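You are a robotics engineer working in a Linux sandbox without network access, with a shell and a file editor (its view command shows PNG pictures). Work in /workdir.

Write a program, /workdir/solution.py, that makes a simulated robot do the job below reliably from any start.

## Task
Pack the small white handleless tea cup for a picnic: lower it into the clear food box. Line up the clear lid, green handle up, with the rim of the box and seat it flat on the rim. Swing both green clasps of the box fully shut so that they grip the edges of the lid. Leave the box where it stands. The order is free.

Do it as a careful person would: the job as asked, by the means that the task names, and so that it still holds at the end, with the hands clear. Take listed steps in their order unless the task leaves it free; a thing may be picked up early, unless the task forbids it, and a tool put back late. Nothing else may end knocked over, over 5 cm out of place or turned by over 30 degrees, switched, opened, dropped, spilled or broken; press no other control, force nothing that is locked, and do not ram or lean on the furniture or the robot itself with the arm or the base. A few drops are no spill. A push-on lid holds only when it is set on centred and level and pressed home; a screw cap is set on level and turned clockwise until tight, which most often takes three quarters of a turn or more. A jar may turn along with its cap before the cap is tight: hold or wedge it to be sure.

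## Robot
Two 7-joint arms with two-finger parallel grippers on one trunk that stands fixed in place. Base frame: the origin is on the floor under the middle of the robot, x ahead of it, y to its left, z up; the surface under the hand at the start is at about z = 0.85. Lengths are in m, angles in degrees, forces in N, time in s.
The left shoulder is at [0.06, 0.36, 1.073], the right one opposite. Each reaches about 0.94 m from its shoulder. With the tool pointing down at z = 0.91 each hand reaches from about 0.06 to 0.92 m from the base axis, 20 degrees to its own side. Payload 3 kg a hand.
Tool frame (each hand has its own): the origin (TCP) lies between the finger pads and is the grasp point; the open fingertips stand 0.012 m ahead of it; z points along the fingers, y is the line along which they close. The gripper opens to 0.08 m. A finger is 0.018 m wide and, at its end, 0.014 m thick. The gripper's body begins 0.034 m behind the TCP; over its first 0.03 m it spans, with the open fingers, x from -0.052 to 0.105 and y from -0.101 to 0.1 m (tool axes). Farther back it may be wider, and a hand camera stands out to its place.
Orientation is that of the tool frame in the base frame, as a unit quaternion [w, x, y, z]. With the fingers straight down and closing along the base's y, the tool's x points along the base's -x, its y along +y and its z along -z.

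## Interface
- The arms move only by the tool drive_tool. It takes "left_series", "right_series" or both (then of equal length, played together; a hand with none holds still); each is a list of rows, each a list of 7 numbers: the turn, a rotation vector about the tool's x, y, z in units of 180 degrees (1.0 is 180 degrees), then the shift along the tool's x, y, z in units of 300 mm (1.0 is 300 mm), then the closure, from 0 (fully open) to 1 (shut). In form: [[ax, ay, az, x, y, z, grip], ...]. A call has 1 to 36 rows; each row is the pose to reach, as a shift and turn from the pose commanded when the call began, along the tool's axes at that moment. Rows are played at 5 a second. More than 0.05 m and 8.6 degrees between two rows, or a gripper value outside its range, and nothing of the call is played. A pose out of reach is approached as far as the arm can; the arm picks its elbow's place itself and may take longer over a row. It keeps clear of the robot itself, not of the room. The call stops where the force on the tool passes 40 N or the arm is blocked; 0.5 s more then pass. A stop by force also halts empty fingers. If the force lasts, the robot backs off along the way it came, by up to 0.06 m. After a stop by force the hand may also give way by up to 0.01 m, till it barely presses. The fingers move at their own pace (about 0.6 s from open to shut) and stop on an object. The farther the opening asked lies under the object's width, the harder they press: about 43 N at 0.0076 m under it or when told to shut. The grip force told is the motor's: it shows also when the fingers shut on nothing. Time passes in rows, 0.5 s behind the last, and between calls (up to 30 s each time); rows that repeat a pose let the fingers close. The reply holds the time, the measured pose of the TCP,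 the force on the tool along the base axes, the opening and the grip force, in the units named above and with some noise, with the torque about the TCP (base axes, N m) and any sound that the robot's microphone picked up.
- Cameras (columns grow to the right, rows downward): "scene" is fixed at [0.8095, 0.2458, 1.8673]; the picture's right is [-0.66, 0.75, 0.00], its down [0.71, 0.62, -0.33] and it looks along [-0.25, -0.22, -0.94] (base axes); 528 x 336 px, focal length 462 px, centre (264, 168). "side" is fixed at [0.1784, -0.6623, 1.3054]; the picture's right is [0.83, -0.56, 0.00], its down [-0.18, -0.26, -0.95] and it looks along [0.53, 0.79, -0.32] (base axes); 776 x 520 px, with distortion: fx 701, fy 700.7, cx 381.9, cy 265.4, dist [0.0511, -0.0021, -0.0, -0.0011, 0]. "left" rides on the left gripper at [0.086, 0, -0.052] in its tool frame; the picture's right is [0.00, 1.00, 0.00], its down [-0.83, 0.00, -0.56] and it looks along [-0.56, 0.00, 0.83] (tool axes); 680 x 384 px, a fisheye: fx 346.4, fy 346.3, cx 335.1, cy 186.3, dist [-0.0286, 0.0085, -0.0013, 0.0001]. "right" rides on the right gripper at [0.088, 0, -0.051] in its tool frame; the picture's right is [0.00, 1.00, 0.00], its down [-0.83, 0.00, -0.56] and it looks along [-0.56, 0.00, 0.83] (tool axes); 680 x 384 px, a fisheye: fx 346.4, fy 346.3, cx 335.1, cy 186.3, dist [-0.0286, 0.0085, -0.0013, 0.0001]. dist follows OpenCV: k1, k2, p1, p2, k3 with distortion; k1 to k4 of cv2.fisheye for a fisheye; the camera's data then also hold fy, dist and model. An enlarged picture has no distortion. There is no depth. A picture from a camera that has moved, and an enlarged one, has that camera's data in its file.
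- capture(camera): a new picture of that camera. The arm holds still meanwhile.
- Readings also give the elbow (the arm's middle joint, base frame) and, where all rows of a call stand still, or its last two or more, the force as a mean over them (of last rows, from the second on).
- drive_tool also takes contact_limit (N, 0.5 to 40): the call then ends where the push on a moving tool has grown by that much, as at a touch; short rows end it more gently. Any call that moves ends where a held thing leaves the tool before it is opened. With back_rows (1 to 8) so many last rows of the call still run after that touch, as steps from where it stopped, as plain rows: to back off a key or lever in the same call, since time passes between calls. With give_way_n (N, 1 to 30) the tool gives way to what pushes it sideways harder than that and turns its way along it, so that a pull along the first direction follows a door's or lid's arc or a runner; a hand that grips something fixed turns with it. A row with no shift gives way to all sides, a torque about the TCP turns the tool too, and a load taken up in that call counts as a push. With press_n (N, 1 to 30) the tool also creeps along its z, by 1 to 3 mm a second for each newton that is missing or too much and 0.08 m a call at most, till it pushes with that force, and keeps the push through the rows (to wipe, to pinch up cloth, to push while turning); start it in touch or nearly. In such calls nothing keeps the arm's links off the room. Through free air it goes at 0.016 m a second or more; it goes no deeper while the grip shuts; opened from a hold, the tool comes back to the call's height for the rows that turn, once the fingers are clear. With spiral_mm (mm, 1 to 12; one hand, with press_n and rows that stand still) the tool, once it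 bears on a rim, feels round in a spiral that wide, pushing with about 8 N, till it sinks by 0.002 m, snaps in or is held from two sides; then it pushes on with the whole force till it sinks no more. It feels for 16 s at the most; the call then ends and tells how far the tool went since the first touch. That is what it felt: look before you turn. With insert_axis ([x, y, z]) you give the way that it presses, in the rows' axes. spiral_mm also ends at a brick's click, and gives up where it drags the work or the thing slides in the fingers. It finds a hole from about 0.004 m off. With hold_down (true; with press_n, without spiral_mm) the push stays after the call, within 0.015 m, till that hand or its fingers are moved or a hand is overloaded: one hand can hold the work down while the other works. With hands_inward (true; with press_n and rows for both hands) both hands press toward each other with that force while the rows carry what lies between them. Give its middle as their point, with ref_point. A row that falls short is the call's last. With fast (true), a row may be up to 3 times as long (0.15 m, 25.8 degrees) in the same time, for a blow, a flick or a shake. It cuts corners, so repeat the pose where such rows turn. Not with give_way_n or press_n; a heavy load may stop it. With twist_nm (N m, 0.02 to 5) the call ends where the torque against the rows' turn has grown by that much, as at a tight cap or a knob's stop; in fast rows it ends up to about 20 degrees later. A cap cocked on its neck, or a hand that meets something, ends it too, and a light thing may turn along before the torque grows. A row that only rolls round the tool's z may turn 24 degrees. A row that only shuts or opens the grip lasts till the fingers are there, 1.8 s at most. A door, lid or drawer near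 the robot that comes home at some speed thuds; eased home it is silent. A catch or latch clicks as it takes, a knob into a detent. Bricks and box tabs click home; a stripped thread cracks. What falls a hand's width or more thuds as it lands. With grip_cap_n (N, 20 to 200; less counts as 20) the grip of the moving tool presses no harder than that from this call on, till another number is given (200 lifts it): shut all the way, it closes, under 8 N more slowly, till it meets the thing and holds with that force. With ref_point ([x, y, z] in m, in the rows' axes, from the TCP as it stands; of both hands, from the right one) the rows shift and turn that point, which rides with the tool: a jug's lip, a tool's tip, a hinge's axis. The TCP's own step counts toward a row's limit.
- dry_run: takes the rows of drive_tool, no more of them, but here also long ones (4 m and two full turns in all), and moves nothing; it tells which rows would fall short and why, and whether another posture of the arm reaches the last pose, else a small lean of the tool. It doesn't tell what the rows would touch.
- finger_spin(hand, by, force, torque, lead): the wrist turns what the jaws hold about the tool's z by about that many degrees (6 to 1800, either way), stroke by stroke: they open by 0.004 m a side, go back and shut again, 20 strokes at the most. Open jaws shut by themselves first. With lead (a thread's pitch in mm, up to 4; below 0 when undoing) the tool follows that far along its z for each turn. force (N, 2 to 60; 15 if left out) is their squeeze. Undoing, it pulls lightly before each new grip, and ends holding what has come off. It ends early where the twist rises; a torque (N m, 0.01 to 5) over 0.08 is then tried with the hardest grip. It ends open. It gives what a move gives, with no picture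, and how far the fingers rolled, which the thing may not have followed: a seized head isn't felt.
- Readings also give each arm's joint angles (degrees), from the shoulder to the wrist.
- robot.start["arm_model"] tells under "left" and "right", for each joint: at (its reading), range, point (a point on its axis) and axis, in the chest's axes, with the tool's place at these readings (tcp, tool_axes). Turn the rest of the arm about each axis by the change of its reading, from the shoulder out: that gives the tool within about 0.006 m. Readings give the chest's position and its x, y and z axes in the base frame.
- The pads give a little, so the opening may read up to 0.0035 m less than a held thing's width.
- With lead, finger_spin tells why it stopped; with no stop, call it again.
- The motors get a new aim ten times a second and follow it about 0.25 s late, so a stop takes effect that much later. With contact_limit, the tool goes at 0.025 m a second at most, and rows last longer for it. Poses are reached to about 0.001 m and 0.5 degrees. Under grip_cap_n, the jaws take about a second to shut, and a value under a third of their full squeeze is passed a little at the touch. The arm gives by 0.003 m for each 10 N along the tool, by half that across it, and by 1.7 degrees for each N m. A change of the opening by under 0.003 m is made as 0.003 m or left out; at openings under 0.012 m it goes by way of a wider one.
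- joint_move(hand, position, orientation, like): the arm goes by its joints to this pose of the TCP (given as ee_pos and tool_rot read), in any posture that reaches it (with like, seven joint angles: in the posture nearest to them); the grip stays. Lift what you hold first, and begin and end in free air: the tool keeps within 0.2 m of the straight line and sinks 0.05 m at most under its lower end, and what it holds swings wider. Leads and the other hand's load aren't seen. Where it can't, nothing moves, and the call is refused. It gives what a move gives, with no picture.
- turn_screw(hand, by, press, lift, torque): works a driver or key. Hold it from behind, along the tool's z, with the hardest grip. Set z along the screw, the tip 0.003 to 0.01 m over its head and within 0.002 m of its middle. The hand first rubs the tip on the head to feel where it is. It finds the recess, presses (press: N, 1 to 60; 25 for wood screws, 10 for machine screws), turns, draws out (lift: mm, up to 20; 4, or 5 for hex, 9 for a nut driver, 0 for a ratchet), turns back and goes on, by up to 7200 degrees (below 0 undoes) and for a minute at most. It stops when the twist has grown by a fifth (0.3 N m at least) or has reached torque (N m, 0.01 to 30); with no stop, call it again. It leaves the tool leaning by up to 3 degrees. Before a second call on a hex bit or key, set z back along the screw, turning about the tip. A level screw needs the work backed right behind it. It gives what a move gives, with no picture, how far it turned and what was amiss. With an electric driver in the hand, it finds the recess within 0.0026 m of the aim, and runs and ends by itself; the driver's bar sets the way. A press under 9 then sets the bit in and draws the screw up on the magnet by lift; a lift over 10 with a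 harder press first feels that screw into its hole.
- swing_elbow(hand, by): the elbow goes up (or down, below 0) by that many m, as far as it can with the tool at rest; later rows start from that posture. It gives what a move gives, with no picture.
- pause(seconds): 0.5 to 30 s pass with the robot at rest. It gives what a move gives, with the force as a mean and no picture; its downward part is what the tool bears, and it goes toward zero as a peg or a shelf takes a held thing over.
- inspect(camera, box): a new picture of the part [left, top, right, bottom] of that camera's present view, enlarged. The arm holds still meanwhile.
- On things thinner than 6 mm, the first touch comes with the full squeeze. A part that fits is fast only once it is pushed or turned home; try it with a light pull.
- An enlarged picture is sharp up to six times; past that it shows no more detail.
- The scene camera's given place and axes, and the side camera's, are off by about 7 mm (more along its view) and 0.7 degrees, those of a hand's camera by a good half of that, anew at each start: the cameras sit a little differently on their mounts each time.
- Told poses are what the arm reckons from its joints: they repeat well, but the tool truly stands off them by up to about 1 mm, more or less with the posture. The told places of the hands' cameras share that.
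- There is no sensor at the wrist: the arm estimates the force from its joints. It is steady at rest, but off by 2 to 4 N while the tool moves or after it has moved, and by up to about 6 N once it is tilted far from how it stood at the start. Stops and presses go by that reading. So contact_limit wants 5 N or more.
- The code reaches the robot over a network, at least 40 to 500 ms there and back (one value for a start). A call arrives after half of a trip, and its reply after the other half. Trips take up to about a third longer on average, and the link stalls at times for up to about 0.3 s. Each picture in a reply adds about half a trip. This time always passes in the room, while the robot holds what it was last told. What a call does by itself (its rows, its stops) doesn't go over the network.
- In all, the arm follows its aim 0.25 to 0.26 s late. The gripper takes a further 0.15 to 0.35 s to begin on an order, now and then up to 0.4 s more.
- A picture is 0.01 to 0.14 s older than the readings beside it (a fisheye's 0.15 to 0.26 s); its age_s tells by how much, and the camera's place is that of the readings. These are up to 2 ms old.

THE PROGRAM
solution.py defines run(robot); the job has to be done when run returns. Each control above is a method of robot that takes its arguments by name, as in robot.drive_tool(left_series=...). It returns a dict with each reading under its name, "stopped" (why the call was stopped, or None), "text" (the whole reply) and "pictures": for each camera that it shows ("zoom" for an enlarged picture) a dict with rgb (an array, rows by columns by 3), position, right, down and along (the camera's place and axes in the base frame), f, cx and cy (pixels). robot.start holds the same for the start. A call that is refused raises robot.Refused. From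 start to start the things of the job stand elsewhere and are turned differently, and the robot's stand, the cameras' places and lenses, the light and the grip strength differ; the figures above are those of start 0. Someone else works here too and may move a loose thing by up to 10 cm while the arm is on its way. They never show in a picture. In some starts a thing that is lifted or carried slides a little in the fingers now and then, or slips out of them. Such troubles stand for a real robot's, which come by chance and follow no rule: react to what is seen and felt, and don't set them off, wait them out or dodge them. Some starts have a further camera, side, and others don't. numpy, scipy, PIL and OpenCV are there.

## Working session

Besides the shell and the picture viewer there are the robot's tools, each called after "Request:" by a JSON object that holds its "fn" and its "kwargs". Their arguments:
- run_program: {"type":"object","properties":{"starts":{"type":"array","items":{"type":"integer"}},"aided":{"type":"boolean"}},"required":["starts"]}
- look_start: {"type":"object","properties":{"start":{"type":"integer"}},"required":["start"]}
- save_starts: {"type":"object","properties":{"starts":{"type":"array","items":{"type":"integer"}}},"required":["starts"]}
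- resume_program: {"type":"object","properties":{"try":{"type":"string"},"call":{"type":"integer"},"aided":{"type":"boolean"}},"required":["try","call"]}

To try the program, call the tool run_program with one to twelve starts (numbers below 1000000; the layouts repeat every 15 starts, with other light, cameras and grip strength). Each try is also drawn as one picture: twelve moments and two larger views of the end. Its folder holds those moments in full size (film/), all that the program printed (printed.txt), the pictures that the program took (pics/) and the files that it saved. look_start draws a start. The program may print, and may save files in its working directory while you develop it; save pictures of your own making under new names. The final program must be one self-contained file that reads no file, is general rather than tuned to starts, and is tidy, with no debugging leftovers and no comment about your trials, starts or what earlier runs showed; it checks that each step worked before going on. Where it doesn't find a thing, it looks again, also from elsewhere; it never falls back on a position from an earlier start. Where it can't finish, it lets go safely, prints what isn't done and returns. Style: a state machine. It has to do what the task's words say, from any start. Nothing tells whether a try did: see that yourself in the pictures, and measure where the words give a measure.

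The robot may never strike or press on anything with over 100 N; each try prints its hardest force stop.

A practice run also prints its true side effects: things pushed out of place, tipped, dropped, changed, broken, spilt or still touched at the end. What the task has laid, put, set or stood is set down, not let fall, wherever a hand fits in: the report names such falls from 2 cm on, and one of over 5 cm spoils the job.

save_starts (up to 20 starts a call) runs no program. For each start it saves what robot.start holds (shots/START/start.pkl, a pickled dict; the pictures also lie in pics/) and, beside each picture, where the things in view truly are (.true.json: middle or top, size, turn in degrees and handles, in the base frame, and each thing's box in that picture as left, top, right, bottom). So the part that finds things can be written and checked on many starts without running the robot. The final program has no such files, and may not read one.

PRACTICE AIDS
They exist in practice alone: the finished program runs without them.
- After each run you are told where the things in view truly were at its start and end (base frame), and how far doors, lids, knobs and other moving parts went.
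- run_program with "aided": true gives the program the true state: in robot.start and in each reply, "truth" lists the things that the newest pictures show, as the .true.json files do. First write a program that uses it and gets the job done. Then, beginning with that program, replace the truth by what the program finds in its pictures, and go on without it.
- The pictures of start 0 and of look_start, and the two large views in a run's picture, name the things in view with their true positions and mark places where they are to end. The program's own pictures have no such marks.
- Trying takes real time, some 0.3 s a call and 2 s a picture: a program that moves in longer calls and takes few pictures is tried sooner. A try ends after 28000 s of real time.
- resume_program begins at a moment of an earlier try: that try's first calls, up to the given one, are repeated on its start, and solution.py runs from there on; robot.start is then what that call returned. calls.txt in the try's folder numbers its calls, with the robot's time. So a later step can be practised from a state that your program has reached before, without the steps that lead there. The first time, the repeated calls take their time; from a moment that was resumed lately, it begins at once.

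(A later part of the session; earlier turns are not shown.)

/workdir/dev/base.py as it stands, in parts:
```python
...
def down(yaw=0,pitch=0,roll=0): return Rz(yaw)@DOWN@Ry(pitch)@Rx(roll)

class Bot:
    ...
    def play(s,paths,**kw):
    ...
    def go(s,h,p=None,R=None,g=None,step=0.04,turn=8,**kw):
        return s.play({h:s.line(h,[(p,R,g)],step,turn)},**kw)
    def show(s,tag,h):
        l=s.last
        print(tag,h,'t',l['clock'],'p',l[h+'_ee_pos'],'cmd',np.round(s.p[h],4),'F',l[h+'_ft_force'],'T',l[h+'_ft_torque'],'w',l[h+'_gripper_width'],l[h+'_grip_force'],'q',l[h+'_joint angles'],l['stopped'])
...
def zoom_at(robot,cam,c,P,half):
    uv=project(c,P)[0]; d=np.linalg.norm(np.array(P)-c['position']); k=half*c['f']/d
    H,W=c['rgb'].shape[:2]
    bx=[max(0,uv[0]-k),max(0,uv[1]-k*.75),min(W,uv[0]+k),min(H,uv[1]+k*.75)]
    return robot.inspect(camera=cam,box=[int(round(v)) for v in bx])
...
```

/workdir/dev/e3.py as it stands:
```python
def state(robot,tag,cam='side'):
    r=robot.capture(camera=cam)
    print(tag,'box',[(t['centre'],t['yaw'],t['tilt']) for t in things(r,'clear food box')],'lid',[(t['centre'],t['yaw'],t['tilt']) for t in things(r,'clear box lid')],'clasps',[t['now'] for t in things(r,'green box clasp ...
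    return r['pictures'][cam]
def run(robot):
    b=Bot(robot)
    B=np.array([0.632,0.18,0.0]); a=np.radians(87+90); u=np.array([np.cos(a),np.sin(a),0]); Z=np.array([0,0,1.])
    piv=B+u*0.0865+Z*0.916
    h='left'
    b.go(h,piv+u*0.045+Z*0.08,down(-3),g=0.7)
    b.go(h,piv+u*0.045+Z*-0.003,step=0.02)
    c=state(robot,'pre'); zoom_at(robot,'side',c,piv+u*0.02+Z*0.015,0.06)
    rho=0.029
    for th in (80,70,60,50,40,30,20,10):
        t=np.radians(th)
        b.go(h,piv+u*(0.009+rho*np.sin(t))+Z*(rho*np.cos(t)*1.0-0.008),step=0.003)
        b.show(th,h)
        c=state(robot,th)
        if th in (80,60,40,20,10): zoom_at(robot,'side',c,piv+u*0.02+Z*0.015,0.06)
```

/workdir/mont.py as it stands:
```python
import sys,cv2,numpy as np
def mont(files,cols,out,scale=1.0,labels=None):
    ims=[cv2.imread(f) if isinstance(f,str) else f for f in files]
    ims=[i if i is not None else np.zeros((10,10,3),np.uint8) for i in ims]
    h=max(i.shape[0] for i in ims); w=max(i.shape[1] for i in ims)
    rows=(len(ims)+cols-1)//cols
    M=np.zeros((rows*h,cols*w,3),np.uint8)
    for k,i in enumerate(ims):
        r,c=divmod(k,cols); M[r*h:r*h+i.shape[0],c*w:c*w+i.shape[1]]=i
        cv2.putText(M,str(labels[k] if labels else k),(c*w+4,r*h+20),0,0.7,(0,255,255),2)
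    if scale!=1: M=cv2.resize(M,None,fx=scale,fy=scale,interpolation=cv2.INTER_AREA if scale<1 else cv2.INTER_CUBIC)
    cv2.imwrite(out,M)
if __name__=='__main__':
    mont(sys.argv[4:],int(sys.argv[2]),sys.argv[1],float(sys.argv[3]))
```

View /tmp/m.png

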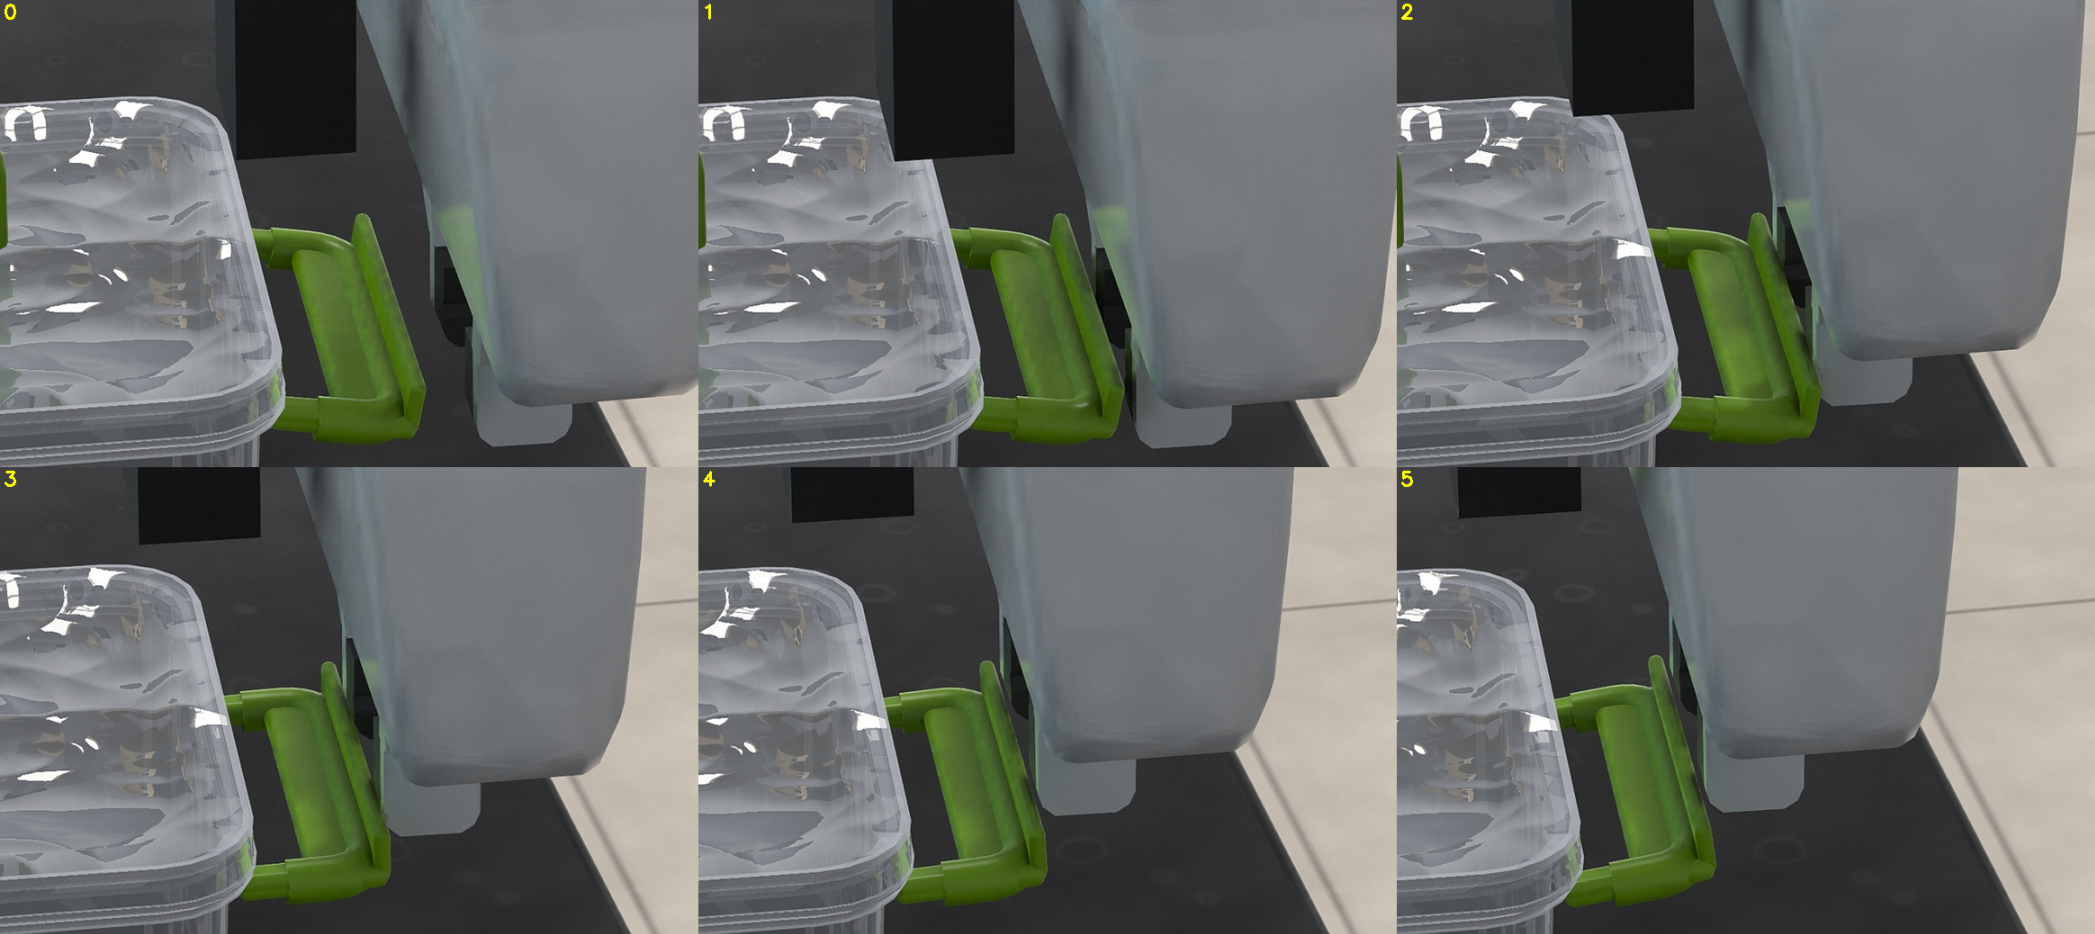

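```bash
cd /workdir; python3 - <<'E'
s=open('dev/e3.py').read()
s=s[:s.index("    b.go(h,piv+u*0.045+Z*-0.003")]+'''    b.go(h,piv+u*0.045+Z*-0.008,step=0.02)
    rho=0.0245
    for th in (110,100,90,80,70,60,50,40,30,20,10,5,0,-5):
        t=np.radians(th)
        s=rho*np.sin(min(t,np.pi/2))
        z=min(rho*np.cos(t)+0.001,0.018)
        b.go(h,piv+u*(0.009+s)+Z*z,step=0.003)
        b.show(th,h)
        if 'click' in b.last['text'] or 'sound' in b.last['text']: print(b.last['text'].splitlines()[-2:])
        c=state(robot,th)
        if th in (100,70,50,30,10,-5): zoom_at(robot,'side',c,piv+u*0.01+Z*0.015,0.06)
'''
open('dev/e3.py','w').write(s)
E
cat dev/base.py dev/e3.py > solution.py
```

```text
(no output)
```

Request:
{"fn": "resume_program", "kwargs": {"try": "004_start4", "call": 27, "aided": true}}

```text
start 4: the program ran to its end; ended at 60 s after 36 calls; force stops 0; side effects: far clasp is still touched; picture: runs/006_start4/film.png
truly, at the start (base frame, m): small tea cup middle [0.635, 0.311, 0.885], turned 112.0 degrees; clear food box middle [0.632, 0.18, 0.891], turned 87.0 degrees; clear box lid middle [0.563, -0.075, 0.869], turned 140.0 degrees; clear box top [0.632, 0.18, 0.933], turned 87.0 degrees; green box clasp middle [0.529, 0.185, 0.913], turned to 100.0 degrees (shut 0.0, open 150.0); green box clasp middle [0.735, 0.175, 0.913], turned to 100.0 degrees (shut 0.0, open 150.0); lunch plate middle [0.85, -0.02, 0.862], turned -90.0 degrees
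truly, at the end (base frame, m): small tea cup middle [0.658, 0.179, 0.889], turned 129.0 degrees; clear food box middle [0.658, 0.179, 0.891], turned 87.0 degrees; clear box lid middle [0.657, 0.179, 0.947], turned 87.0 degrees; clear box top [0.658, 0.179, 0.933], turned 87.0 degrees; green box clasp middle [0.555, 0.184, 0.917], turned to 85.6 degrees (shut 0.0, open 150.0); green box clasp middle [0.76, 0.174, 0.913], turned to 100.1 degrees (shut 0.0, open 150.0); mug middle [0.81, 0.18, 0.897], turned 110.0 degrees; lunch plate middle [0.85, -0.02, 0.862], turned -90.0 degrees; plastic board middle [0.82, 0.43, 0.855], turned -88.0 degrees; teaspoon middle [0.89, 0.24, 0.857], turned -5.0 degrees; tumbler middle [0.95, 0.17, 0.896], turned -90.0 degrees
truly, parts that move: green box clasp turns from 0 (shut) to 150 (open) degrees: 100 at the start, 100 to 100 on the way, 100 at the end; green box clasp turns from 0 (shut) to 150 (open) degrees: 100 at the start, 100 to 100 on the way, 100 at the end; green box clasp turns from 0 (shut) to 150 (open) degrees: 100 at the start, 100 to 100 on the way, 100 at the end; green box clasp turns from 0 (shut) to 150 (open) degrees: 100.7 at the start, 98.5 to 100.7 on the way, 98.5 at the end; green box clasp turns from 0 (shut) to 150 (open) degrees: 100 at the start, 100 to 100 on the way, 100 at the end; green box clasp turns from 0 (shut) to 150 (open) degrees: 94 at the start, 94 to 94 on the way, 94 at the end; green box clasp turns from 0 (shut) to 150 (open) degrees: 88.6 at the start, 88.6 to 88.6 on the way, 88.6 at the end; green box clasp turns from 0 (shut) to 150 (open) degrees: 100.1 at the start, 100.1 to 100.1 on the way, 100.1 at the end
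87.0, 0)] clasps [94.0, 100.0]
60 left t 50.5 p [0.5157, 0.1861, 0.9292] cmd [0.5154 0.1861 0.9292] F [0.3, 0.3, -0.3] T [-0.14, 0.17, -0.07] w 0.0238 0.1 q [10.4, 2.6, 10.4, 138.9, -0.8, 38.7, 18.8] None
60 box [([0.635, 0.18, 0.891], 87.0, 0)] lid [([0.635, 0.18, 0.947], 87.0, 0)] clasps [88.6, 100.1]
50 left t 51.6 p [0.5177, 0.1865, 0.9328] cmd [0.5179 0.186  0.9327] F [-0.2, 0.6, 0.3] T [-0.19, 0.09, -0.04] w 0.0238 0.2 q [10.4, 2.4, 10.4, 138.4, -0.7, 39.3, 18.6] None
50 box [([0.637, 0.18, 0.891], 87.0, 0)] lid [([0.637, 0.18, 0.947], 87.0, 0)] clasps [87.8, 100.1]
40 left t 52.9 p [0.5218, 0.1862, 0.9347] cmd [0.5209 0.1858 0.934 ] F [0.5, 1.5, 0.3] T [-0.28, 0.03, -0.02] w 0.0238 0.1 q [10.3, 2.7, 10.3, 137.6, -0.9, 39.8, 18.6] None
40 box [([0.641, 0.18, 0.891], 87.0, 0)] lid [([0.64, 0.18, 0.947], 87.0, 0)] clasps [84.9, 100.1]
30 left t 54.0 p [0.5243, 0.1859, 0.9345] cmd [0.5244 0.1856 0.934 ] F [0.0, 0.6, 0.2] T [-0.13, 0.01, -0.05] w 0.0238 0.1 q [10.3, 3.1, 10.3, 137.2, -0.9, 39.9, 18.5] None
30 box [([0.643, 0.18, 0.891], 87.0, 0)] lid [([0.643, 0.18, 0.947], 87.0, 0)] clasps [84.8, 100.1]
20 left t 55.2 p [0.5281, 0.1857, 0.9339] cmd [0.5283 0.1854 0.934 ] F [-1.3, 0.9, -0.1] T [-0.25, -0.02, -0.02] w 0.0238 0.0 q [10.2, 3.7, 10.2, 136.4, -1.1, 40.1, 18.5] None
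20 box [([0.647, 0.18, 0.891], 87.0, 0)] lid [([0.647, 0.18, 0.947], 87.0, 0)] clasps [85.5, 100.1]
10 left t 56.4 p [0.5328, 0.1855, 0.9348] cmd [0.5324 0.1852 0.934 ] F [-0.8, 0.5, 0.4] T [-0.22, -0.08, -0.08] w 0.0238 0.2 q [10.1, 4.3, 10.1, 135.6, -1.3, 40.3, 18.5] None
10 box [([0.652, 0.179, 0.891], 87.0, 0)] lid [([0.651, 0.18, 0.947], 87.0, 0)] clasps [85.6, 100.1]
5 left t 57.4 p [0.5343, 0.1847, 0.9344] cmd [0.5345 0.1851 0.934 ] F [-0.9, 1.0, 0.0] T [-0.22, 0.01, -0.05] w 0.0238 0.1 q [10.2, 4.6, 10.1, 135.2, -1.3, 40.4, 18.5] None
5 box [([0.654, 0.179, 0.891], 87.0, 0)] lid [([0.653, 0.179, 0.947], 87.0, 0)] clasps [85.7, 100.1]
0 left t 58.4 p [0.5365, 0.1852, 0.9343] cmd [0.5366 0.185  0.934 ] F [-1.1, 0.4, -0.1] T [-0.22, 0.0, -0.01] w 0.0238 0.0 q [10.1, 4.9, 10.0, 134.8, -1.4, 40.5, 18.5] None
0 box [([0.656, 0.179, 0.891], 87.0, 0)] lid [([0.655, 0.179, 0.947], 87.0, 0)] clasps [85.8, 100.1]
-5 left t 59.3 p [0.5387, 0.1854, 0.9342] cmd [0.5388 0.1849 0.934 ] F [-1.6, 0.6, 0.0] T [-0.22, -0.01, 0.09] w 0.0238 0.0 q [10.0, 5.2, 10.0, 134.4, -1.5, 40.6, 18.4] None
-5 box [([0.658, 0.179, 0.891], 87.0, 0)] lid [([0.657, 0.179, 0.947], 87.0, 0)] clasps [85.6, 100.1]
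```

```bash
cd /workdir; head -12 runs/006_start4/printed.txt | cut -c1-200; python3 mont.py /tmp/m.png 3 0.9 $(ls runs/006_start4/pics/*zoom.png)
```

```text
110 left t 44.6 p [0.5124, 0.1863, 0.9085] cmd [0.5122 0.1863 0.9086] F [-0.6, 1.7, -1.7] T [-0.28, 0.0, -0.06] w 0.0238 0.1 q [10.5, 4.7, 10.4, 140.0, -1.6, 35.5, 19.4] None
110 box [([0.634, 0.18, 0.891], 87.0, 0)] lid [([0.634, 0.181, 0.947], 87.0, 0)] clasps [100.7, 100.0]
100 left t 45.7 p [0.5125, 0.1864, 0.9131] cmd [0.5122 0.1863 0.9127] F [0.1, 1.1, -1.6] T [-0.17, 0.02, -0.09] w 0.0238 0.1 q [10.5, 4.1, 10.4, 140.0, -1.4, 36.1, 19.3] None
100 box [([0.634, 0.18, 0.891], 87.0, 0)] lid [([0.634, 0.181, 0.947], 87.0, 0)] clasps [100.6, 100.0]
90 left t 47.0 p [0.5121, 0.1866, 0.9168] cmd [0.5122 0.1863 0.917 ] F [0.7, 0.8, -1.1] T [-0.16, 0.15, -0.16] w 0.0238 0.1 q [10.5, 3.6, 10.5, 139.9, -1.2, 36.7, 19.2] None
90 box [([0.634, 0.18, 0.891], 87.0, 0)] lid [([0.634, 0.181, 0.947], 87.0, 0)] clasps [100.6, 100.0]
80 left t 48.1 p [0.5129, 0.1862, 0.9218] cmd [0.5125 0.1863 0.9213] F [1.0, -0.1, -1.3] T [-0.1, 0.12, -0.11] w 0.0238 0.1 q [10.5, 3.1, 10.5, 139.7, -1.0, 37.4, 19.0] None
80 box [([0.634, 0.18, 0.891], 87.0, 0)] lid [([0.634, 0.18, 0.947], 87.0, 0)] clasps [98.5, 100.0]
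70 left t 49.2 p [0.5137, 0.1859, 0.9256] cmd [0.5136 0.1862 0.9254] F [0.7, 0.0, -1.2] T [0.0, 0.17, -0.14] w 0.0238 0.1 q [10.5, 2.7, 10.5, 139.4, -0.9, 38.1, 18.9] None
70 box [([0.634, 0.18, 0.891], 87.0, 0)] lid [([0.634, 0.18, 0.947], 87.0, 0)] clasps [94.0, 100.0]
60 left t 50.5 p [0.5157, 0.1861, 0.9292] cmd [0.5154 0.1861 0.9292] F [0.3, 0.3, -0.3] T [-0.14, 0.17, -0.07] w 0.0238 0.1 q [10.4, 2.6, 10.4, 138.9, -0.8, 38.7, 18.8] None
60 box [([0.635, 0.18, 0.891], 87.0, 0)] lid [([0.635, 0.18, 0.947], 87.0, 0)] clasps [88.6, 100.1]
```

View /tmp/m.png

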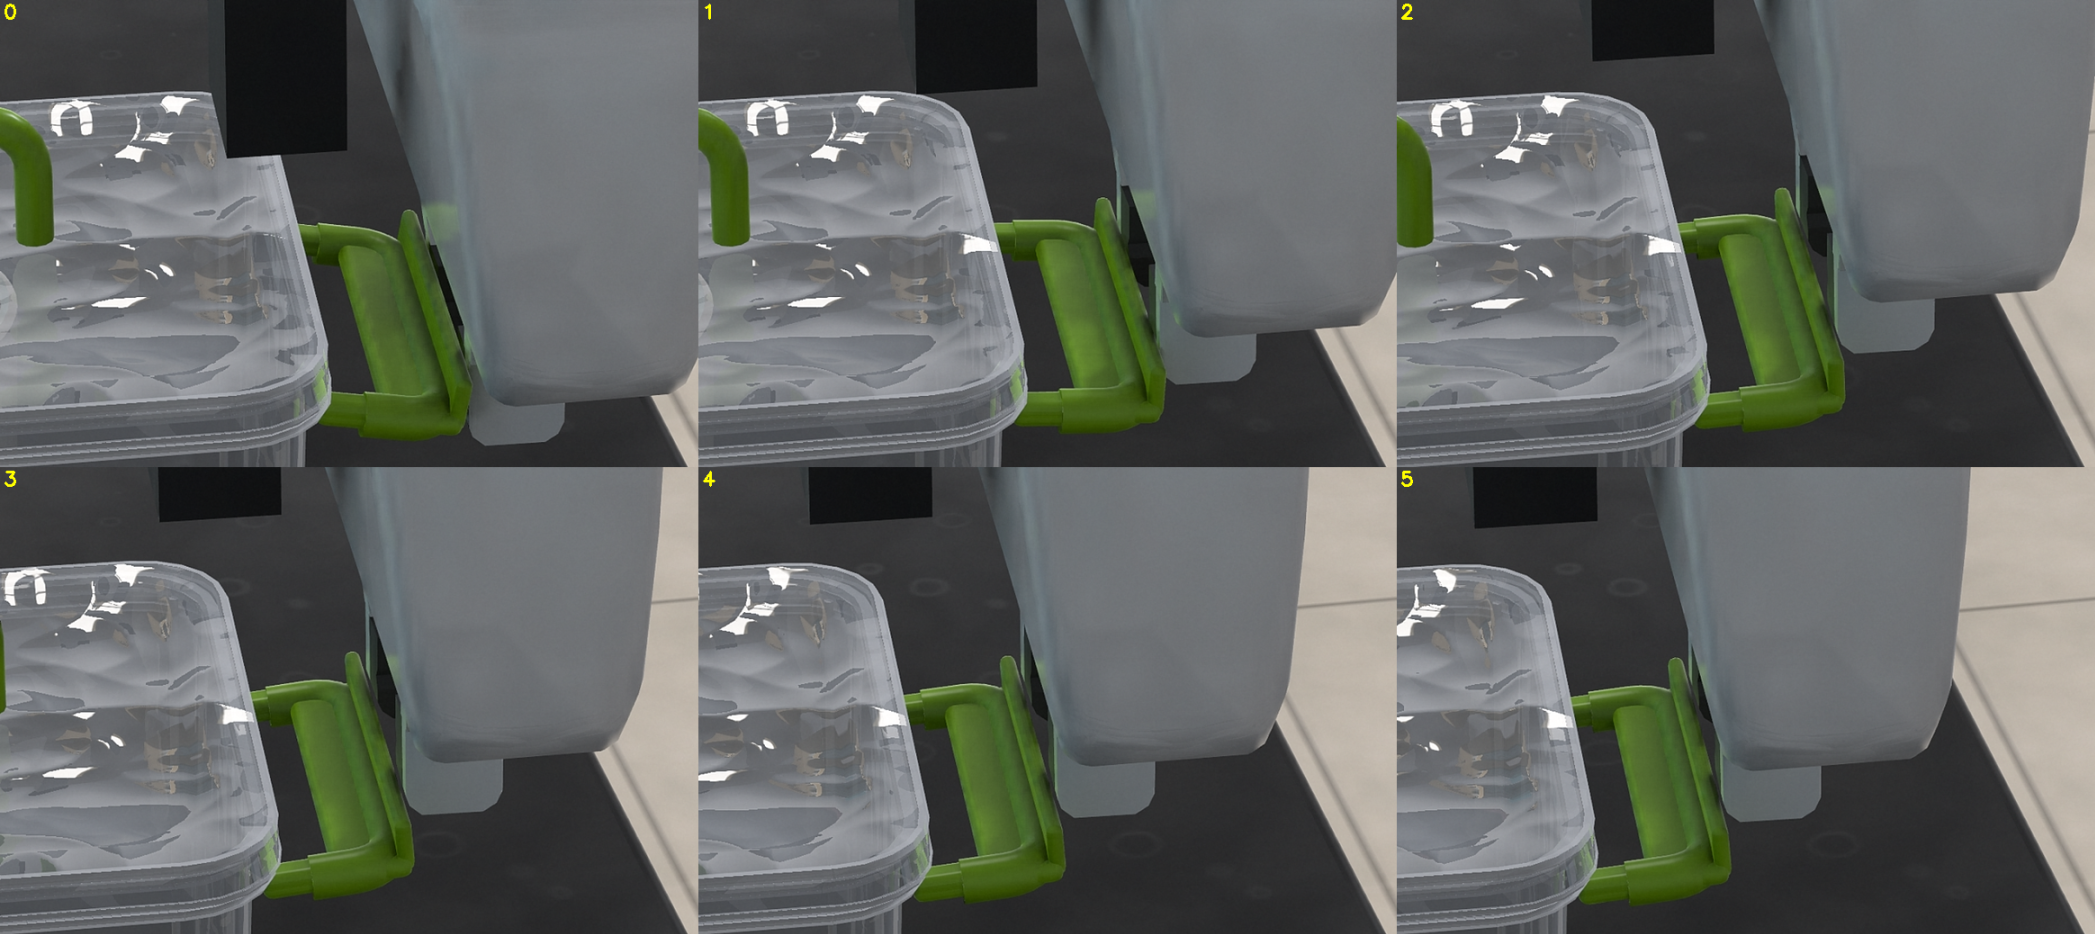

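```bash
cd /workdir; python3 - <<'E'
s=open('dev/e3.py').read()
s=s[:s.index("    b.go(h,piv+u*0.045+Z*0.08")]+'''    R=down(-3,-30); print(R[:,2])
    Wt=np.array([-0.009,0,0.009])
    def at(r,th):
        t=np.radians(th); return piv+u*r*np.sin(t)+Z*r*np.cos(t)-R@Wt
    b.go(h,at(0.03,135)-R[:,2]*0.09+u*0.005,R,g=0.7)
    b.go(h,at(0.03,135)+u*0.005,step=0.02)
    for r,th in ((0.025,140),(0.024,130),(0.023,120),(0.022,110),(0.022,100),(0.022,90),(0.022,75),(0.022,60),(0.022,45),(0.022,35),(0.022,25),(0.022,20),(0.022,15),(0.022,10),(0.022,5),(0.022,0),(0.022,-10)):
        b.go(h,at(r,th),step=0.003)
        b.show(th,h)
        if 'click' in b.last['text'] or 'sound' in b.last['text']: print(b.last['text'].splitlines()[-2:])
        c=state(robot,th)
        if th in (130,90,60,35,20,-10): zoom_at(robot,'side',c,piv+u*0.01+Z*0.015,0.06)
'''
open('dev/e3.py','w').write(s)
E
cat dev/base.py dev/e3.py > solution.py
```

```text
(no output)
```

Request:
{"fn": "resume_program", "kwargs": {"try": "004_start4", "call": 27, "aided": true}}

```text
start 4: the program ran to its end; ended at 63 s after 42 calls; force stops 0; side effects: none; picture: runs/007_start4/film.png
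truly, at the start (base frame, m): small tea cup middle [0.635, 0.311, 0.885], turned 112.0 degrees; clear food box middle [0.632, 0.18, 0.891], turned 87.0 degrees; clear box lid middle [0.563, -0.075, 0.869], turned 140.0 degrees; clear box top [0.632, 0.18, 0.933], turned 87.0 degrees; green box clasp middle [0.529, 0.185, 0.913], turned to 100.0 degrees (shut 0.0, open 150.0); green box clasp middle [0.735, 0.175, 0.913], turned to 100.0 degrees (shut 0.0, open 150.0); lunch plate middle [0.85, -0.02, 0.862], turned -90.0 degrees
truly, at the end (base frame, m): small tea cup middle [0.641, 0.179, 0.889], turned 129.0 degrees; clear food box middle [0.641, 0.179, 0.891], turned 87.0 degrees; clear box lid middle [0.641, 0.18, 0.947], turned 87.0 degrees; clear box top [0.641, 0.179, 0.933], turned 87.0 degrees; green box clasp middle [0.555, 0.184, 0.932], turned to -0.0 degrees (shut 0.0, open 150.0); green box clasp middle [0.743, 0.174, 0.913], turned to 100.1 degrees (shut 0.0, open 150.0); mug middle [0.81, 0.18, 0.897], turned 110.0 degrees; lunch plate middle [0.85, -0.02, 0.862], turned -90.0 degrees; plastic board middle [0.82, 0.43, 0.855], turned -88.0 degrees; teaspoon middle [0.89, 0.24, 0.857], turned -5.0 degrees; tumbler middle [0.95, 0.17, 0.896], turned -90.0 degrees
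truly, parts that move: green box clasp turns from 0 (shut) to 150 (open) degrees: 100 at the start, 51.5 to 100 on the way, 51.5 at the end; green box clasp turns from 0 (shut) to 150 (open) degrees: 100 at the start, 100 to 100 on the way, 100 at the end; green box clasp turns from 0 (shut) to 150 (open) degrees: 100 at the start, 100 to 100.1 on the way, 100.1 at the end; top drawer unit drawer slides from 0 (shut) to 663 (open) mm: 0 at the start, 0 to 0 on the way, 0 at the end; green box clasp turns from 0 (shut) to 150 (open) degrees: 39.2 at the start, -0 to 39.2 on the way, -0 at the end; green box clasp turns from 0 (shut) to 150 (open) degrees: 100.1 at the start, 100.1 to 100.1 on the way, 100.1 at the end; green box clasp turns from 0 (shut) to 150 (open) degrees: -0 at the start, -0 to -0 on the way, -0 at the end; green box clasp turns from 0 (shut) to 150 (open) degrees: 100.1 at the start, 100.1 to 100.1 on the way, 100.1 at the end
 [1.6, 1.7, 0.0] T [-0.17, 0.11, -0.12] w 0.0238 0.1 q [-65.5, -10.6, 84.2, 154.8, -26.3, -2.9, 45.1] None
45 box [([0.633, 0.18, 0.891], 87.0, 0)] lid [([0.633, 0.18, 0.947], 87.0, 0)] clasps [39.2, 100.1]
35 left t 55.4 p [0.5208, 0.1856, 0.9379] cmd [0.5207 0.1858 0.9373] F [0.9, 1.9, 0.4] T [-0.22, 0.15, -0.08] w 0.0238 0.0 q [-64.7, -10.3, 83.4, 154.2, -26.3, -2.2, 44.9] None
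35 box [([0.633, 0.18, 0.891], 87.0, 0)] lid [([0.634, 0.18, 0.947], 87.0, 0)] clasps [28.5, 100.1]
25 left t 56.6 p [0.5248, 0.1857, 0.9403] cmd [0.5241 0.1857 0.9392] F [-0.2, 2.1, 0.6] T [-0.22, 0.03, -0.07] w 0.0238 0.1 q [-65.4, -9.9, 83.8, 153.6, -26.4, -1.6, 44.6] None
25 box [([0.633, 0.18, 0.891], 87.0, 0)] lid [([0.634, 0.18, 0.947], 87.0, 0)] clasps [15.9, 100.1]
20 left t 57.7 p [0.5264, 0.1863, 0.94] cmd [0.5258 0.1856 0.94  ] F [0.4, 2.4, 0.1] T [-0.23, 0.05, 0.03] w 0.0238 0.1 q [-66.8, -9.8, 85.1, 153.4, -26.4, -1.6, 44.5] None
20 box [([0.633, 0.18, 0.891], 87.0, 0)] lid [([0.634, 0.18, 0.947], 87.0, 0)] clasps [11.2, 100.1]
15 left t 58.8 p [0.5275, 0.185, 0.9405] cmd [0.5277 0.1855 0.9405] F [0.5, 2.5, 0.2] T [-0.29, 0.07, 0.03] w 0.0238 0.1 q [-67.4, -9.7, 85.7, 153.1, -26.4, -1.4, 44.4] None
15 box [([0.633, 0.18, 0.891], 87.0, 0)] lid [([0.634, 0.18, 0.947], 87.0, 0)] clasps [7.1, 100.1]
10 left t 59.7 p [0.5298, 0.1853, 0.9416] cmd [0.5295 0.1854 0.941 ] F [0.9, 2.6, -0.1] T [-0.33, 0.04, -0.05] w 0.0238 0.0 q [-68.1, -9.5, 86.3, 152.7, -26.4, -1.1, 44.2] None
['chest axes: [[1.0, 0.0, 0.0], [0.0, 1.0, 0.0], [0.0, 0.0, 1.0]]', 'heard: click']
10 box [([0.633, 0.18, 0.891], 87.0, 0)] lid [([0.634, 0.18, 0.947], 87.0, 0)] clasps [-0.0, 100.1]
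5 left t 60.6 p [0.5317, 0.1847, 0.9417] cmd [0.5314 0.1853 0.9412] F [0.6, 2.3, -0.2] T [-0.29, 0.06, -0.07] w 0.0238 0.1 q [-69.7, -9.5, 88.0, 152.3, -26.3, -1.0, 44.2] None
5 box [([0.635, 0.18, 0.891], 87.0, 0)] lid [([0.635, 0.18, 0.947], 87.0, 0)] clasps [-0.0, 100.1]
0 left t 61.5 p [0.5338, 0.1849, 0.9417] cmd [0.5333 0.1852 0.9413] F [0.1, 2.6, -0.1] T [-0.41, -0.02, -0.01] w 0.0238 0.1 q [-71.6, -9.4, 89.7, 152.0, -26.2, -1.0, 44.0] None
0 box [([0.637, 0.18, 0.891], 87.0, 0)] lid [([0.638, 0.18, 0.947], 87.0, 0)] clasps [-0.0, 100.1]
-10 left t 62.6 p [0.5374, 0.1847, 0.9414] cmd [0.5372 0.185  0.941 ] F [-0.7, 2.0, -0.4] T [-0.38, -0.14, 0.03] w 0.0238 0.0 q [-74.6, -9.3, 92.6, 151.4, -26.0, -0.9, 43.6] None
-10 box [([0.641, 0.179, 0.891], 87.0, 0)] lid [([0.641, 0.18, 0.947], 87.0, 0)] clasps [-0.0, 100.1]
```

```bash
cd /workdir; d=$(ls -d runs/* | tail -1); head -18 $d/printed.txt | grep box | cut -c1-200; python3 mont.py /tmp/m.png 3 0.9 $(ls $d/pics/*zoom.png)
```

```text
140 box [([0.632, 0.18, 0.891], 87.0, 0)] lid [([0.633, 0.18, 0.947], 87.0, 0)] clasps [99.7, 100.0]
130 box [([0.632, 0.18, 0.891], 87.0, 0)] lid [([0.633, 0.18, 0.947], 87.0, 0)] clasps [98.9, 100.0]
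120 box [([0.632, 0.18, 0.891], 87.0, 0)] lid [([0.633, 0.18, 0.947], 87.0, 0)] clasps [97.9, 100.0]
110 box [([0.632, 0.18, 0.891], 87.0, 0)] lid [([0.633, 0.18, 0.947], 87.0, 0)] clasps [92.3, 100.0]
100 box [([0.633, 0.18, 0.891], 87.0, 0)] lid [([0.633, 0.18, 0.947], 87.0, 0)] clasps [83.5, 100.0]
90 box [([0.633, 0.18, 0.891], 87.0, 0)] lid [([0.633, 0.18, 0.947], 87.0, 0)] clasps [75.9, 100.1]
75 box [([0.633, 0.18, 0.891], 87.0, 0)] lid [([0.633, 0.18, 0.947], 87.0, 0)] clasps [65.1, 100.1]
60 box [([0.633, 0.18, 0.891], 87.0, 0)] lid [([0.633, 0.18, 0.947], 87.0, 0)] clasps [51.5, 100.1]
```

View /tmp/m.png

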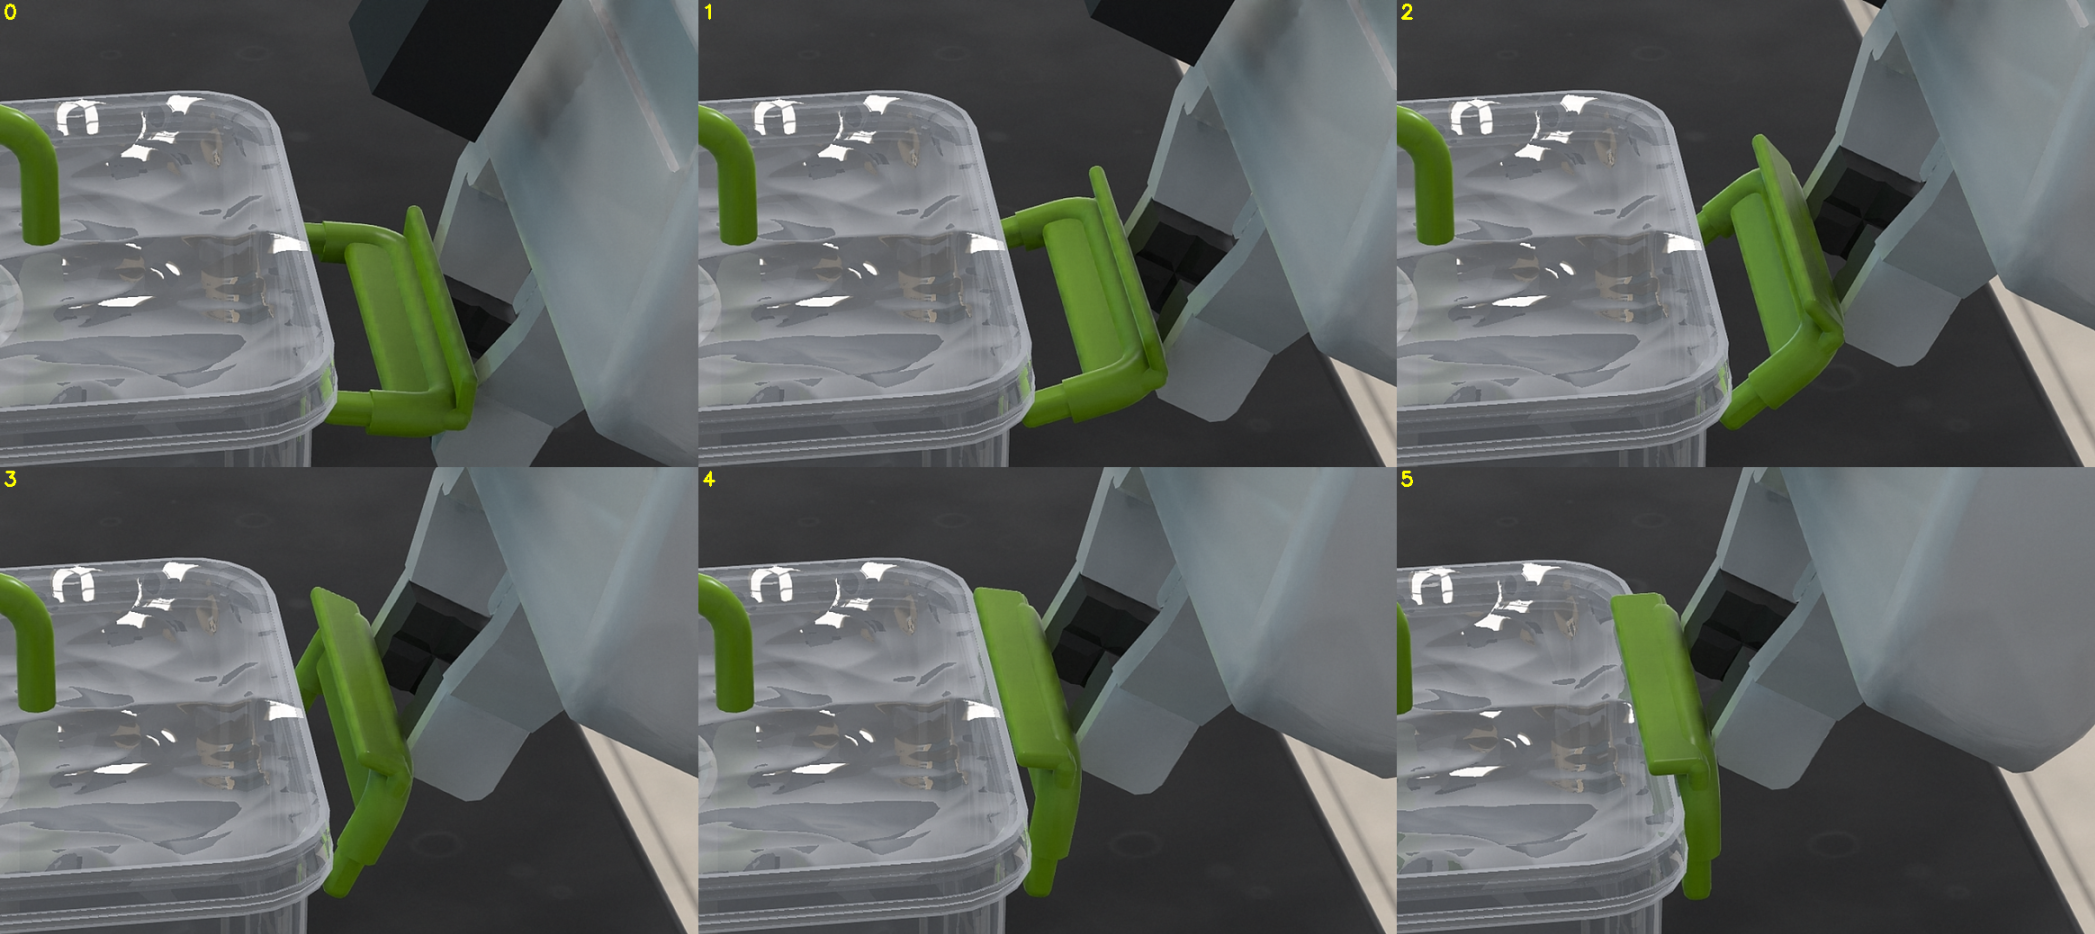

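```bash
cd /workdir; python3 - <<'E'
s=open('dev/e3.py').read()
s=s[:s.index("    R=down(-3,-30)")]+'''    R=down(-3,0)
    def at(s,z): return piv+u*(s+0.009)+Z*z
    b.go(h,at(0.032,0.08),R,g=0.7)
    b.go(h,at(0.032,-0.002),step=0.02)
    b.go(h,at(0.025,-0.002),step=0.002)
    c=state(robot,'touch')
    slope=0.2
    s0,z0=0.025,-0.002
    def rel(th):
        r=np.radians
        if th>=90: return 0.026*(np.sin(r(th-18))-np.sin(r(82))),0.026*(np.cos(r(th-18))-np.cos(r(82)))
        a,c=rel(90)
        return a+0.025*(np.sin(r(th+8))-np.sin(r(98))),c+0.025*(np.cos(r(th+8))-np.cos(r(98)))
    for grp in ((96,93,90),(85,80,75,70),(65,60,55,50),(45,40,35,30),(25,20,15,10),(7,5),(2,0),(-5,)):
        way=[]
        for th in grp:
            ds,dz=rel(th)
            ex=slope*rel(max(th,60))[1]
            dz=min(dz,rel(45)[1])
            way.append((at(s0+ds-ex,z0+dz),R,0.7))
        b.play({h:way})
        b.show(th,h)
        if 'heard' in b.last['text']: print(b.last['text'].splitlines()[-1:],b.last.get('heard'))
        c=state(robot,th)
        if th in (90,70,50,30,10,0): zoom_at(robot,'side',c,piv+u*0.01+Z*0.015,0.06)
'''
open('dev/e3.py','w').write(s)
E
cat dev/base.py dev/e3.py > solution.py
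```

```text
(no output)
```

Request:
{"fn": "resume_program", "kwargs": {"try": "004_start4", "call": 27, "aided": true}}

```text
start 4: the program ran to its end; ended at 56 s after 26 calls; force stops 0; side effects: none; picture: runs/008_start4/film.png
truly, at the start (base frame, m): small tea cup middle [0.635, 0.311, 0.885], turned 112.0 degrees; clear food box middle [0.632, 0.18, 0.891], turned 87.0 degrees; clear box lid middle [0.563, -0.075, 0.869], turned 140.0 degrees; clear box top [0.632, 0.18, 0.933], turned 87.0 degrees; green box clasp middle [0.529, 0.185, 0.913], turned to 100.0 degrees (shut 0.0, open 150.0); green box clasp middle [0.735, 0.175, 0.913], turned to 100.0 degrees (shut 0.0, open 150.0); lunch plate middle [0.85, -0.02, 0.862], turned -90.0 degrees
truly, at the end (base frame, m): small tea cup middle [0.654, 0.178, 0.889], turned 129.0 degrees; clear food box middle [0.654, 0.179, 0.891], turned 87.0 degrees; clear box lid middle [0.654, 0.179, 0.947], turned 87.0 degrees; clear box top [0.654, 0.179, 0.933], turned 87.0 degrees; green box clasp middle [0.556, 0.183, 0.927], turned to 46.7 degrees (shut 0.0, open 150.0); green box clasp middle [0.757, 0.174, 0.913], turned to 100.1 degrees (shut 0.0, open 150.0); mug middle [0.81, 0.18, 0.897], turned 110.0 degrees; lunch plate middle [0.85, -0.02, 0.862], turned -90.0 degrees; plastic board middle [0.82, 0.43, 0.855], turned -88.0 degrees; teaspoon middle [0.89, 0.24, 0.857], turned -5.0 degrees; tumbler middle [0.95, 0.17, 0.896], turned -90.0 degrees
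truly, parts that move: green box clasp turns from 0 (shut) to 150 (open) degrees: 100 at the start, 100 to 100.5 on the way, 100.3 at the end; green box clasp turns from 0 (shut) to 150 (open) degrees: 100 at the start, 100 to 100 on the way, 100 at the end; green box clasp turns from 0 (shut) to 150 (open) degrees: 100 at the start, 100 to 100 on the way, 100 at the end; green box clasp turns from 0 (shut) to 150 (open) degrees: 90.1 at the start, 90.1 to 90.2 on the way, 90.2 at the end; green box clasp turns from 0 (shut) to 150 (open) degrees: 100 at the start, 100 to 100.1 on the way, 100.1 at the end; green box clasp turns from 0 (shut) to 150 (open) degrees: 75.6 at the start, 75.6 to 75.6 on the way, 75.6 at the end; green box clasp turns from 0 (shut) to 150 (open) degrees: 100.1 at the start, 100.1 to 100.1 on the way, 100.1 at the end; green box clasp turns from 0 (shut) to 150 (open) degrees: 59.6 at the start, 59.6 to 59.6 on the way, 59.6 at the end
touch box [([0.632, 0.18, 0.891], 87.0, 0)] lid [([0.633, 0.18, 0.947], 87.0, 0)] clasps [100.3, 100.0]
90 left t 45.9 p [0.5136, 0.186, 0.9186] cmd [0.5136 0.1862 0.9184] F [0.1, 1.6, -1.6] T [-0.28, 0.07, -0.07] w 0.0238 0.5 q [10.6, 3.5, 10.4, 139.7, -1.1, 36.7, 19.1] None
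90 box [([0.633, 0.18, 0.891], 87.0, 0)] lid [([0.633, 0.18, 0.947], 87.0, 0)] clasps [90.1, 100.1]
70 left t 47.6 p [0.516, 0.1858, 0.9278] cmd [0.5156 0.1861 0.9271] F [0.8, 1.4, 0.0] T [-0.16, 0.14, -0.15] w 0.0238 0.0 q [10.5, 2.7, 10.3, 139.1, -0.9, 38.2, 18.8] None
70 box [([0.635, 0.18, 0.891], 87.0, 0)] lid [([0.636, 0.18, 0.947], 87.0, 0)] clasps [75.6, 100.1]
50 left t 49.2 p [0.5201, 0.1855, 0.9355] cmd [0.5197 0.1859 0.9351] F [-0.4, 1.2, -0.2] T [-0.09, 0.11, -0.13] w 0.0238 0.1 q [10.4, 2.3, 10.3, 138.1, -0.7, 39.5, 18.6] None
50 box [([0.637, 0.18, 0.891], 87.0, 0)] lid [([0.637, 0.18, 0.947], 87.0, 0)] clasps [59.6, 100.1]
30 left t 50.9 p [0.5257, 0.1857, 0.9376] cmd [0.5255 0.1856 0.9369] F [0.9, 0.9, 0.1] T [-0.16, 0.14, -0.01] w 0.0238 0.1 q [10.3, 2.9, 10.2, 136.9, -0.9, 40.1, 18.4] None
30 box [([0.642, 0.179, 0.891], 87.0, 0)] lid [([0.642, 0.18, 0.947], 87.0, 0)] clasps [52.6, 100.1]
10 left t 52.5 p [0.5328, 0.1853, 0.9376] cmd [0.5331 0.1852 0.9369] F [-0.1, 1.8, -0.4] T [-0.28, 0.07, -0.02] w 0.0238 0.2 q [10.2, 3.9, 10.0, 135.6, -1.1, 40.4, 18.4] None
10 box [([0.649, 0.179, 0.891], 87.0, 0)] lid [([0.648, 0.179, 0.947], 87.0, 0)] clasps [51.0, 100.1]
5 left t 53.8 p [0.5355, 0.1853, 0.9378] cmd [0.5352 0.1851 0.9369] F [-0.5, 0.7, -0.3] T [-0.15, 0.07, -0.06] w 0.0238 0.2 q [10.2, 4.2, 10.0, 135.2, -1.2, 40.6, 18.3] None
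5 box [([0.651, 0.179, 0.891], 87.0, 0)] lid [([0.65, 0.179, 0.947], 87.0, 0)] clasps [48.6, 100.1]
0 left t 55.0 p [0.5374, 0.1849, 0.9374] cmd [0.5374 0.185  0.9369] F [-0.8, 0.8, -0.3] T [-0.2, 0.03, -0.09] w 0.0238 0.0 q [10.2, 4.6, 10.0, 134.8, -1.3, 40.6, 18.4] None
0 box [([0.652, 0.179, 0.891], 87.0, 0)] lid [([0.652, 0.179, 0.947], 87.0, 0)] clasps [47.4, 100.1]
-5 left t 56.0 p [0.5395, 0.1848, 0.9373] cmd [0.5395 0.1848 0.9369] F [-0.6, 0.1, -0.2] T [-0.1, 0.07, -0.06] w 0.0238 0.0 q [10.1, 4.9, 9.9, 134.4, -1.4, 40.7, 18.3] None
-5 box [([0.654, 0.179, 0.891], 87.0, 0)] lid [([0.654, 0.179, 0.947], 87.0, 0)] clasps [46.7, 100.1]
```

```bash
cd /workdir; d=$(ls -d runs/* | tail -1); grep box $d/printed.txt  | cut -c1-200; python3 mont.py /tmp/m.png 3 0.9 $(ls $d/pics/*zoom.png)
```

```text
touch box [([0.632, 0.18, 0.891], 87.0, 0)] lid [([0.633, 0.18, 0.947], 87.0, 0)] clasps [100.3, 100.0]
90 box [([0.633, 0.18, 0.891], 87.0, 0)] lid [([0.633, 0.18, 0.947], 87.0, 0)] clasps [90.1, 100.1]
70 box [([0.635, 0.18, 0.891], 87.0, 0)] lid [([0.636, 0.18, 0.947], 87.0, 0)] clasps [75.6, 100.1]
50 box [([0.637, 0.18, 0.891], 87.0, 0)] lid [([0.637, 0.18, 0.947], 87.0, 0)] clasps [59.6, 100.1]
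30 box [([0.642, 0.179, 0.891], 87.0, 0)] lid [([0.642, 0.18, 0.947], 87.0, 0)] clasps [52.6, 100.1]
10 box [([0.649, 0.179, 0.891], 87.0, 0)] lid [([0.648, 0.179, 0.947], 87.0, 0)] clasps [51.0, 100.1]
5 box [([0.651, 0.179, 0.891], 87.0, 0)] lid [([0.65, 0.179, 0.947], 87.0, 0)] clasps [48.6, 100.1]
0 box [([0.652, 0.179, 0.891], 87.0, 0)] lid [([0.652, 0.179, 0.947], 87.0, 0)] clasps [47.4, 100.1]
-5 box [([0.654, 0.179, 0.891], 87.0, 0)] lid [([0.654, 0.179, 0.947], 87.0, 0)] clasps [46.7, 100.1]
```

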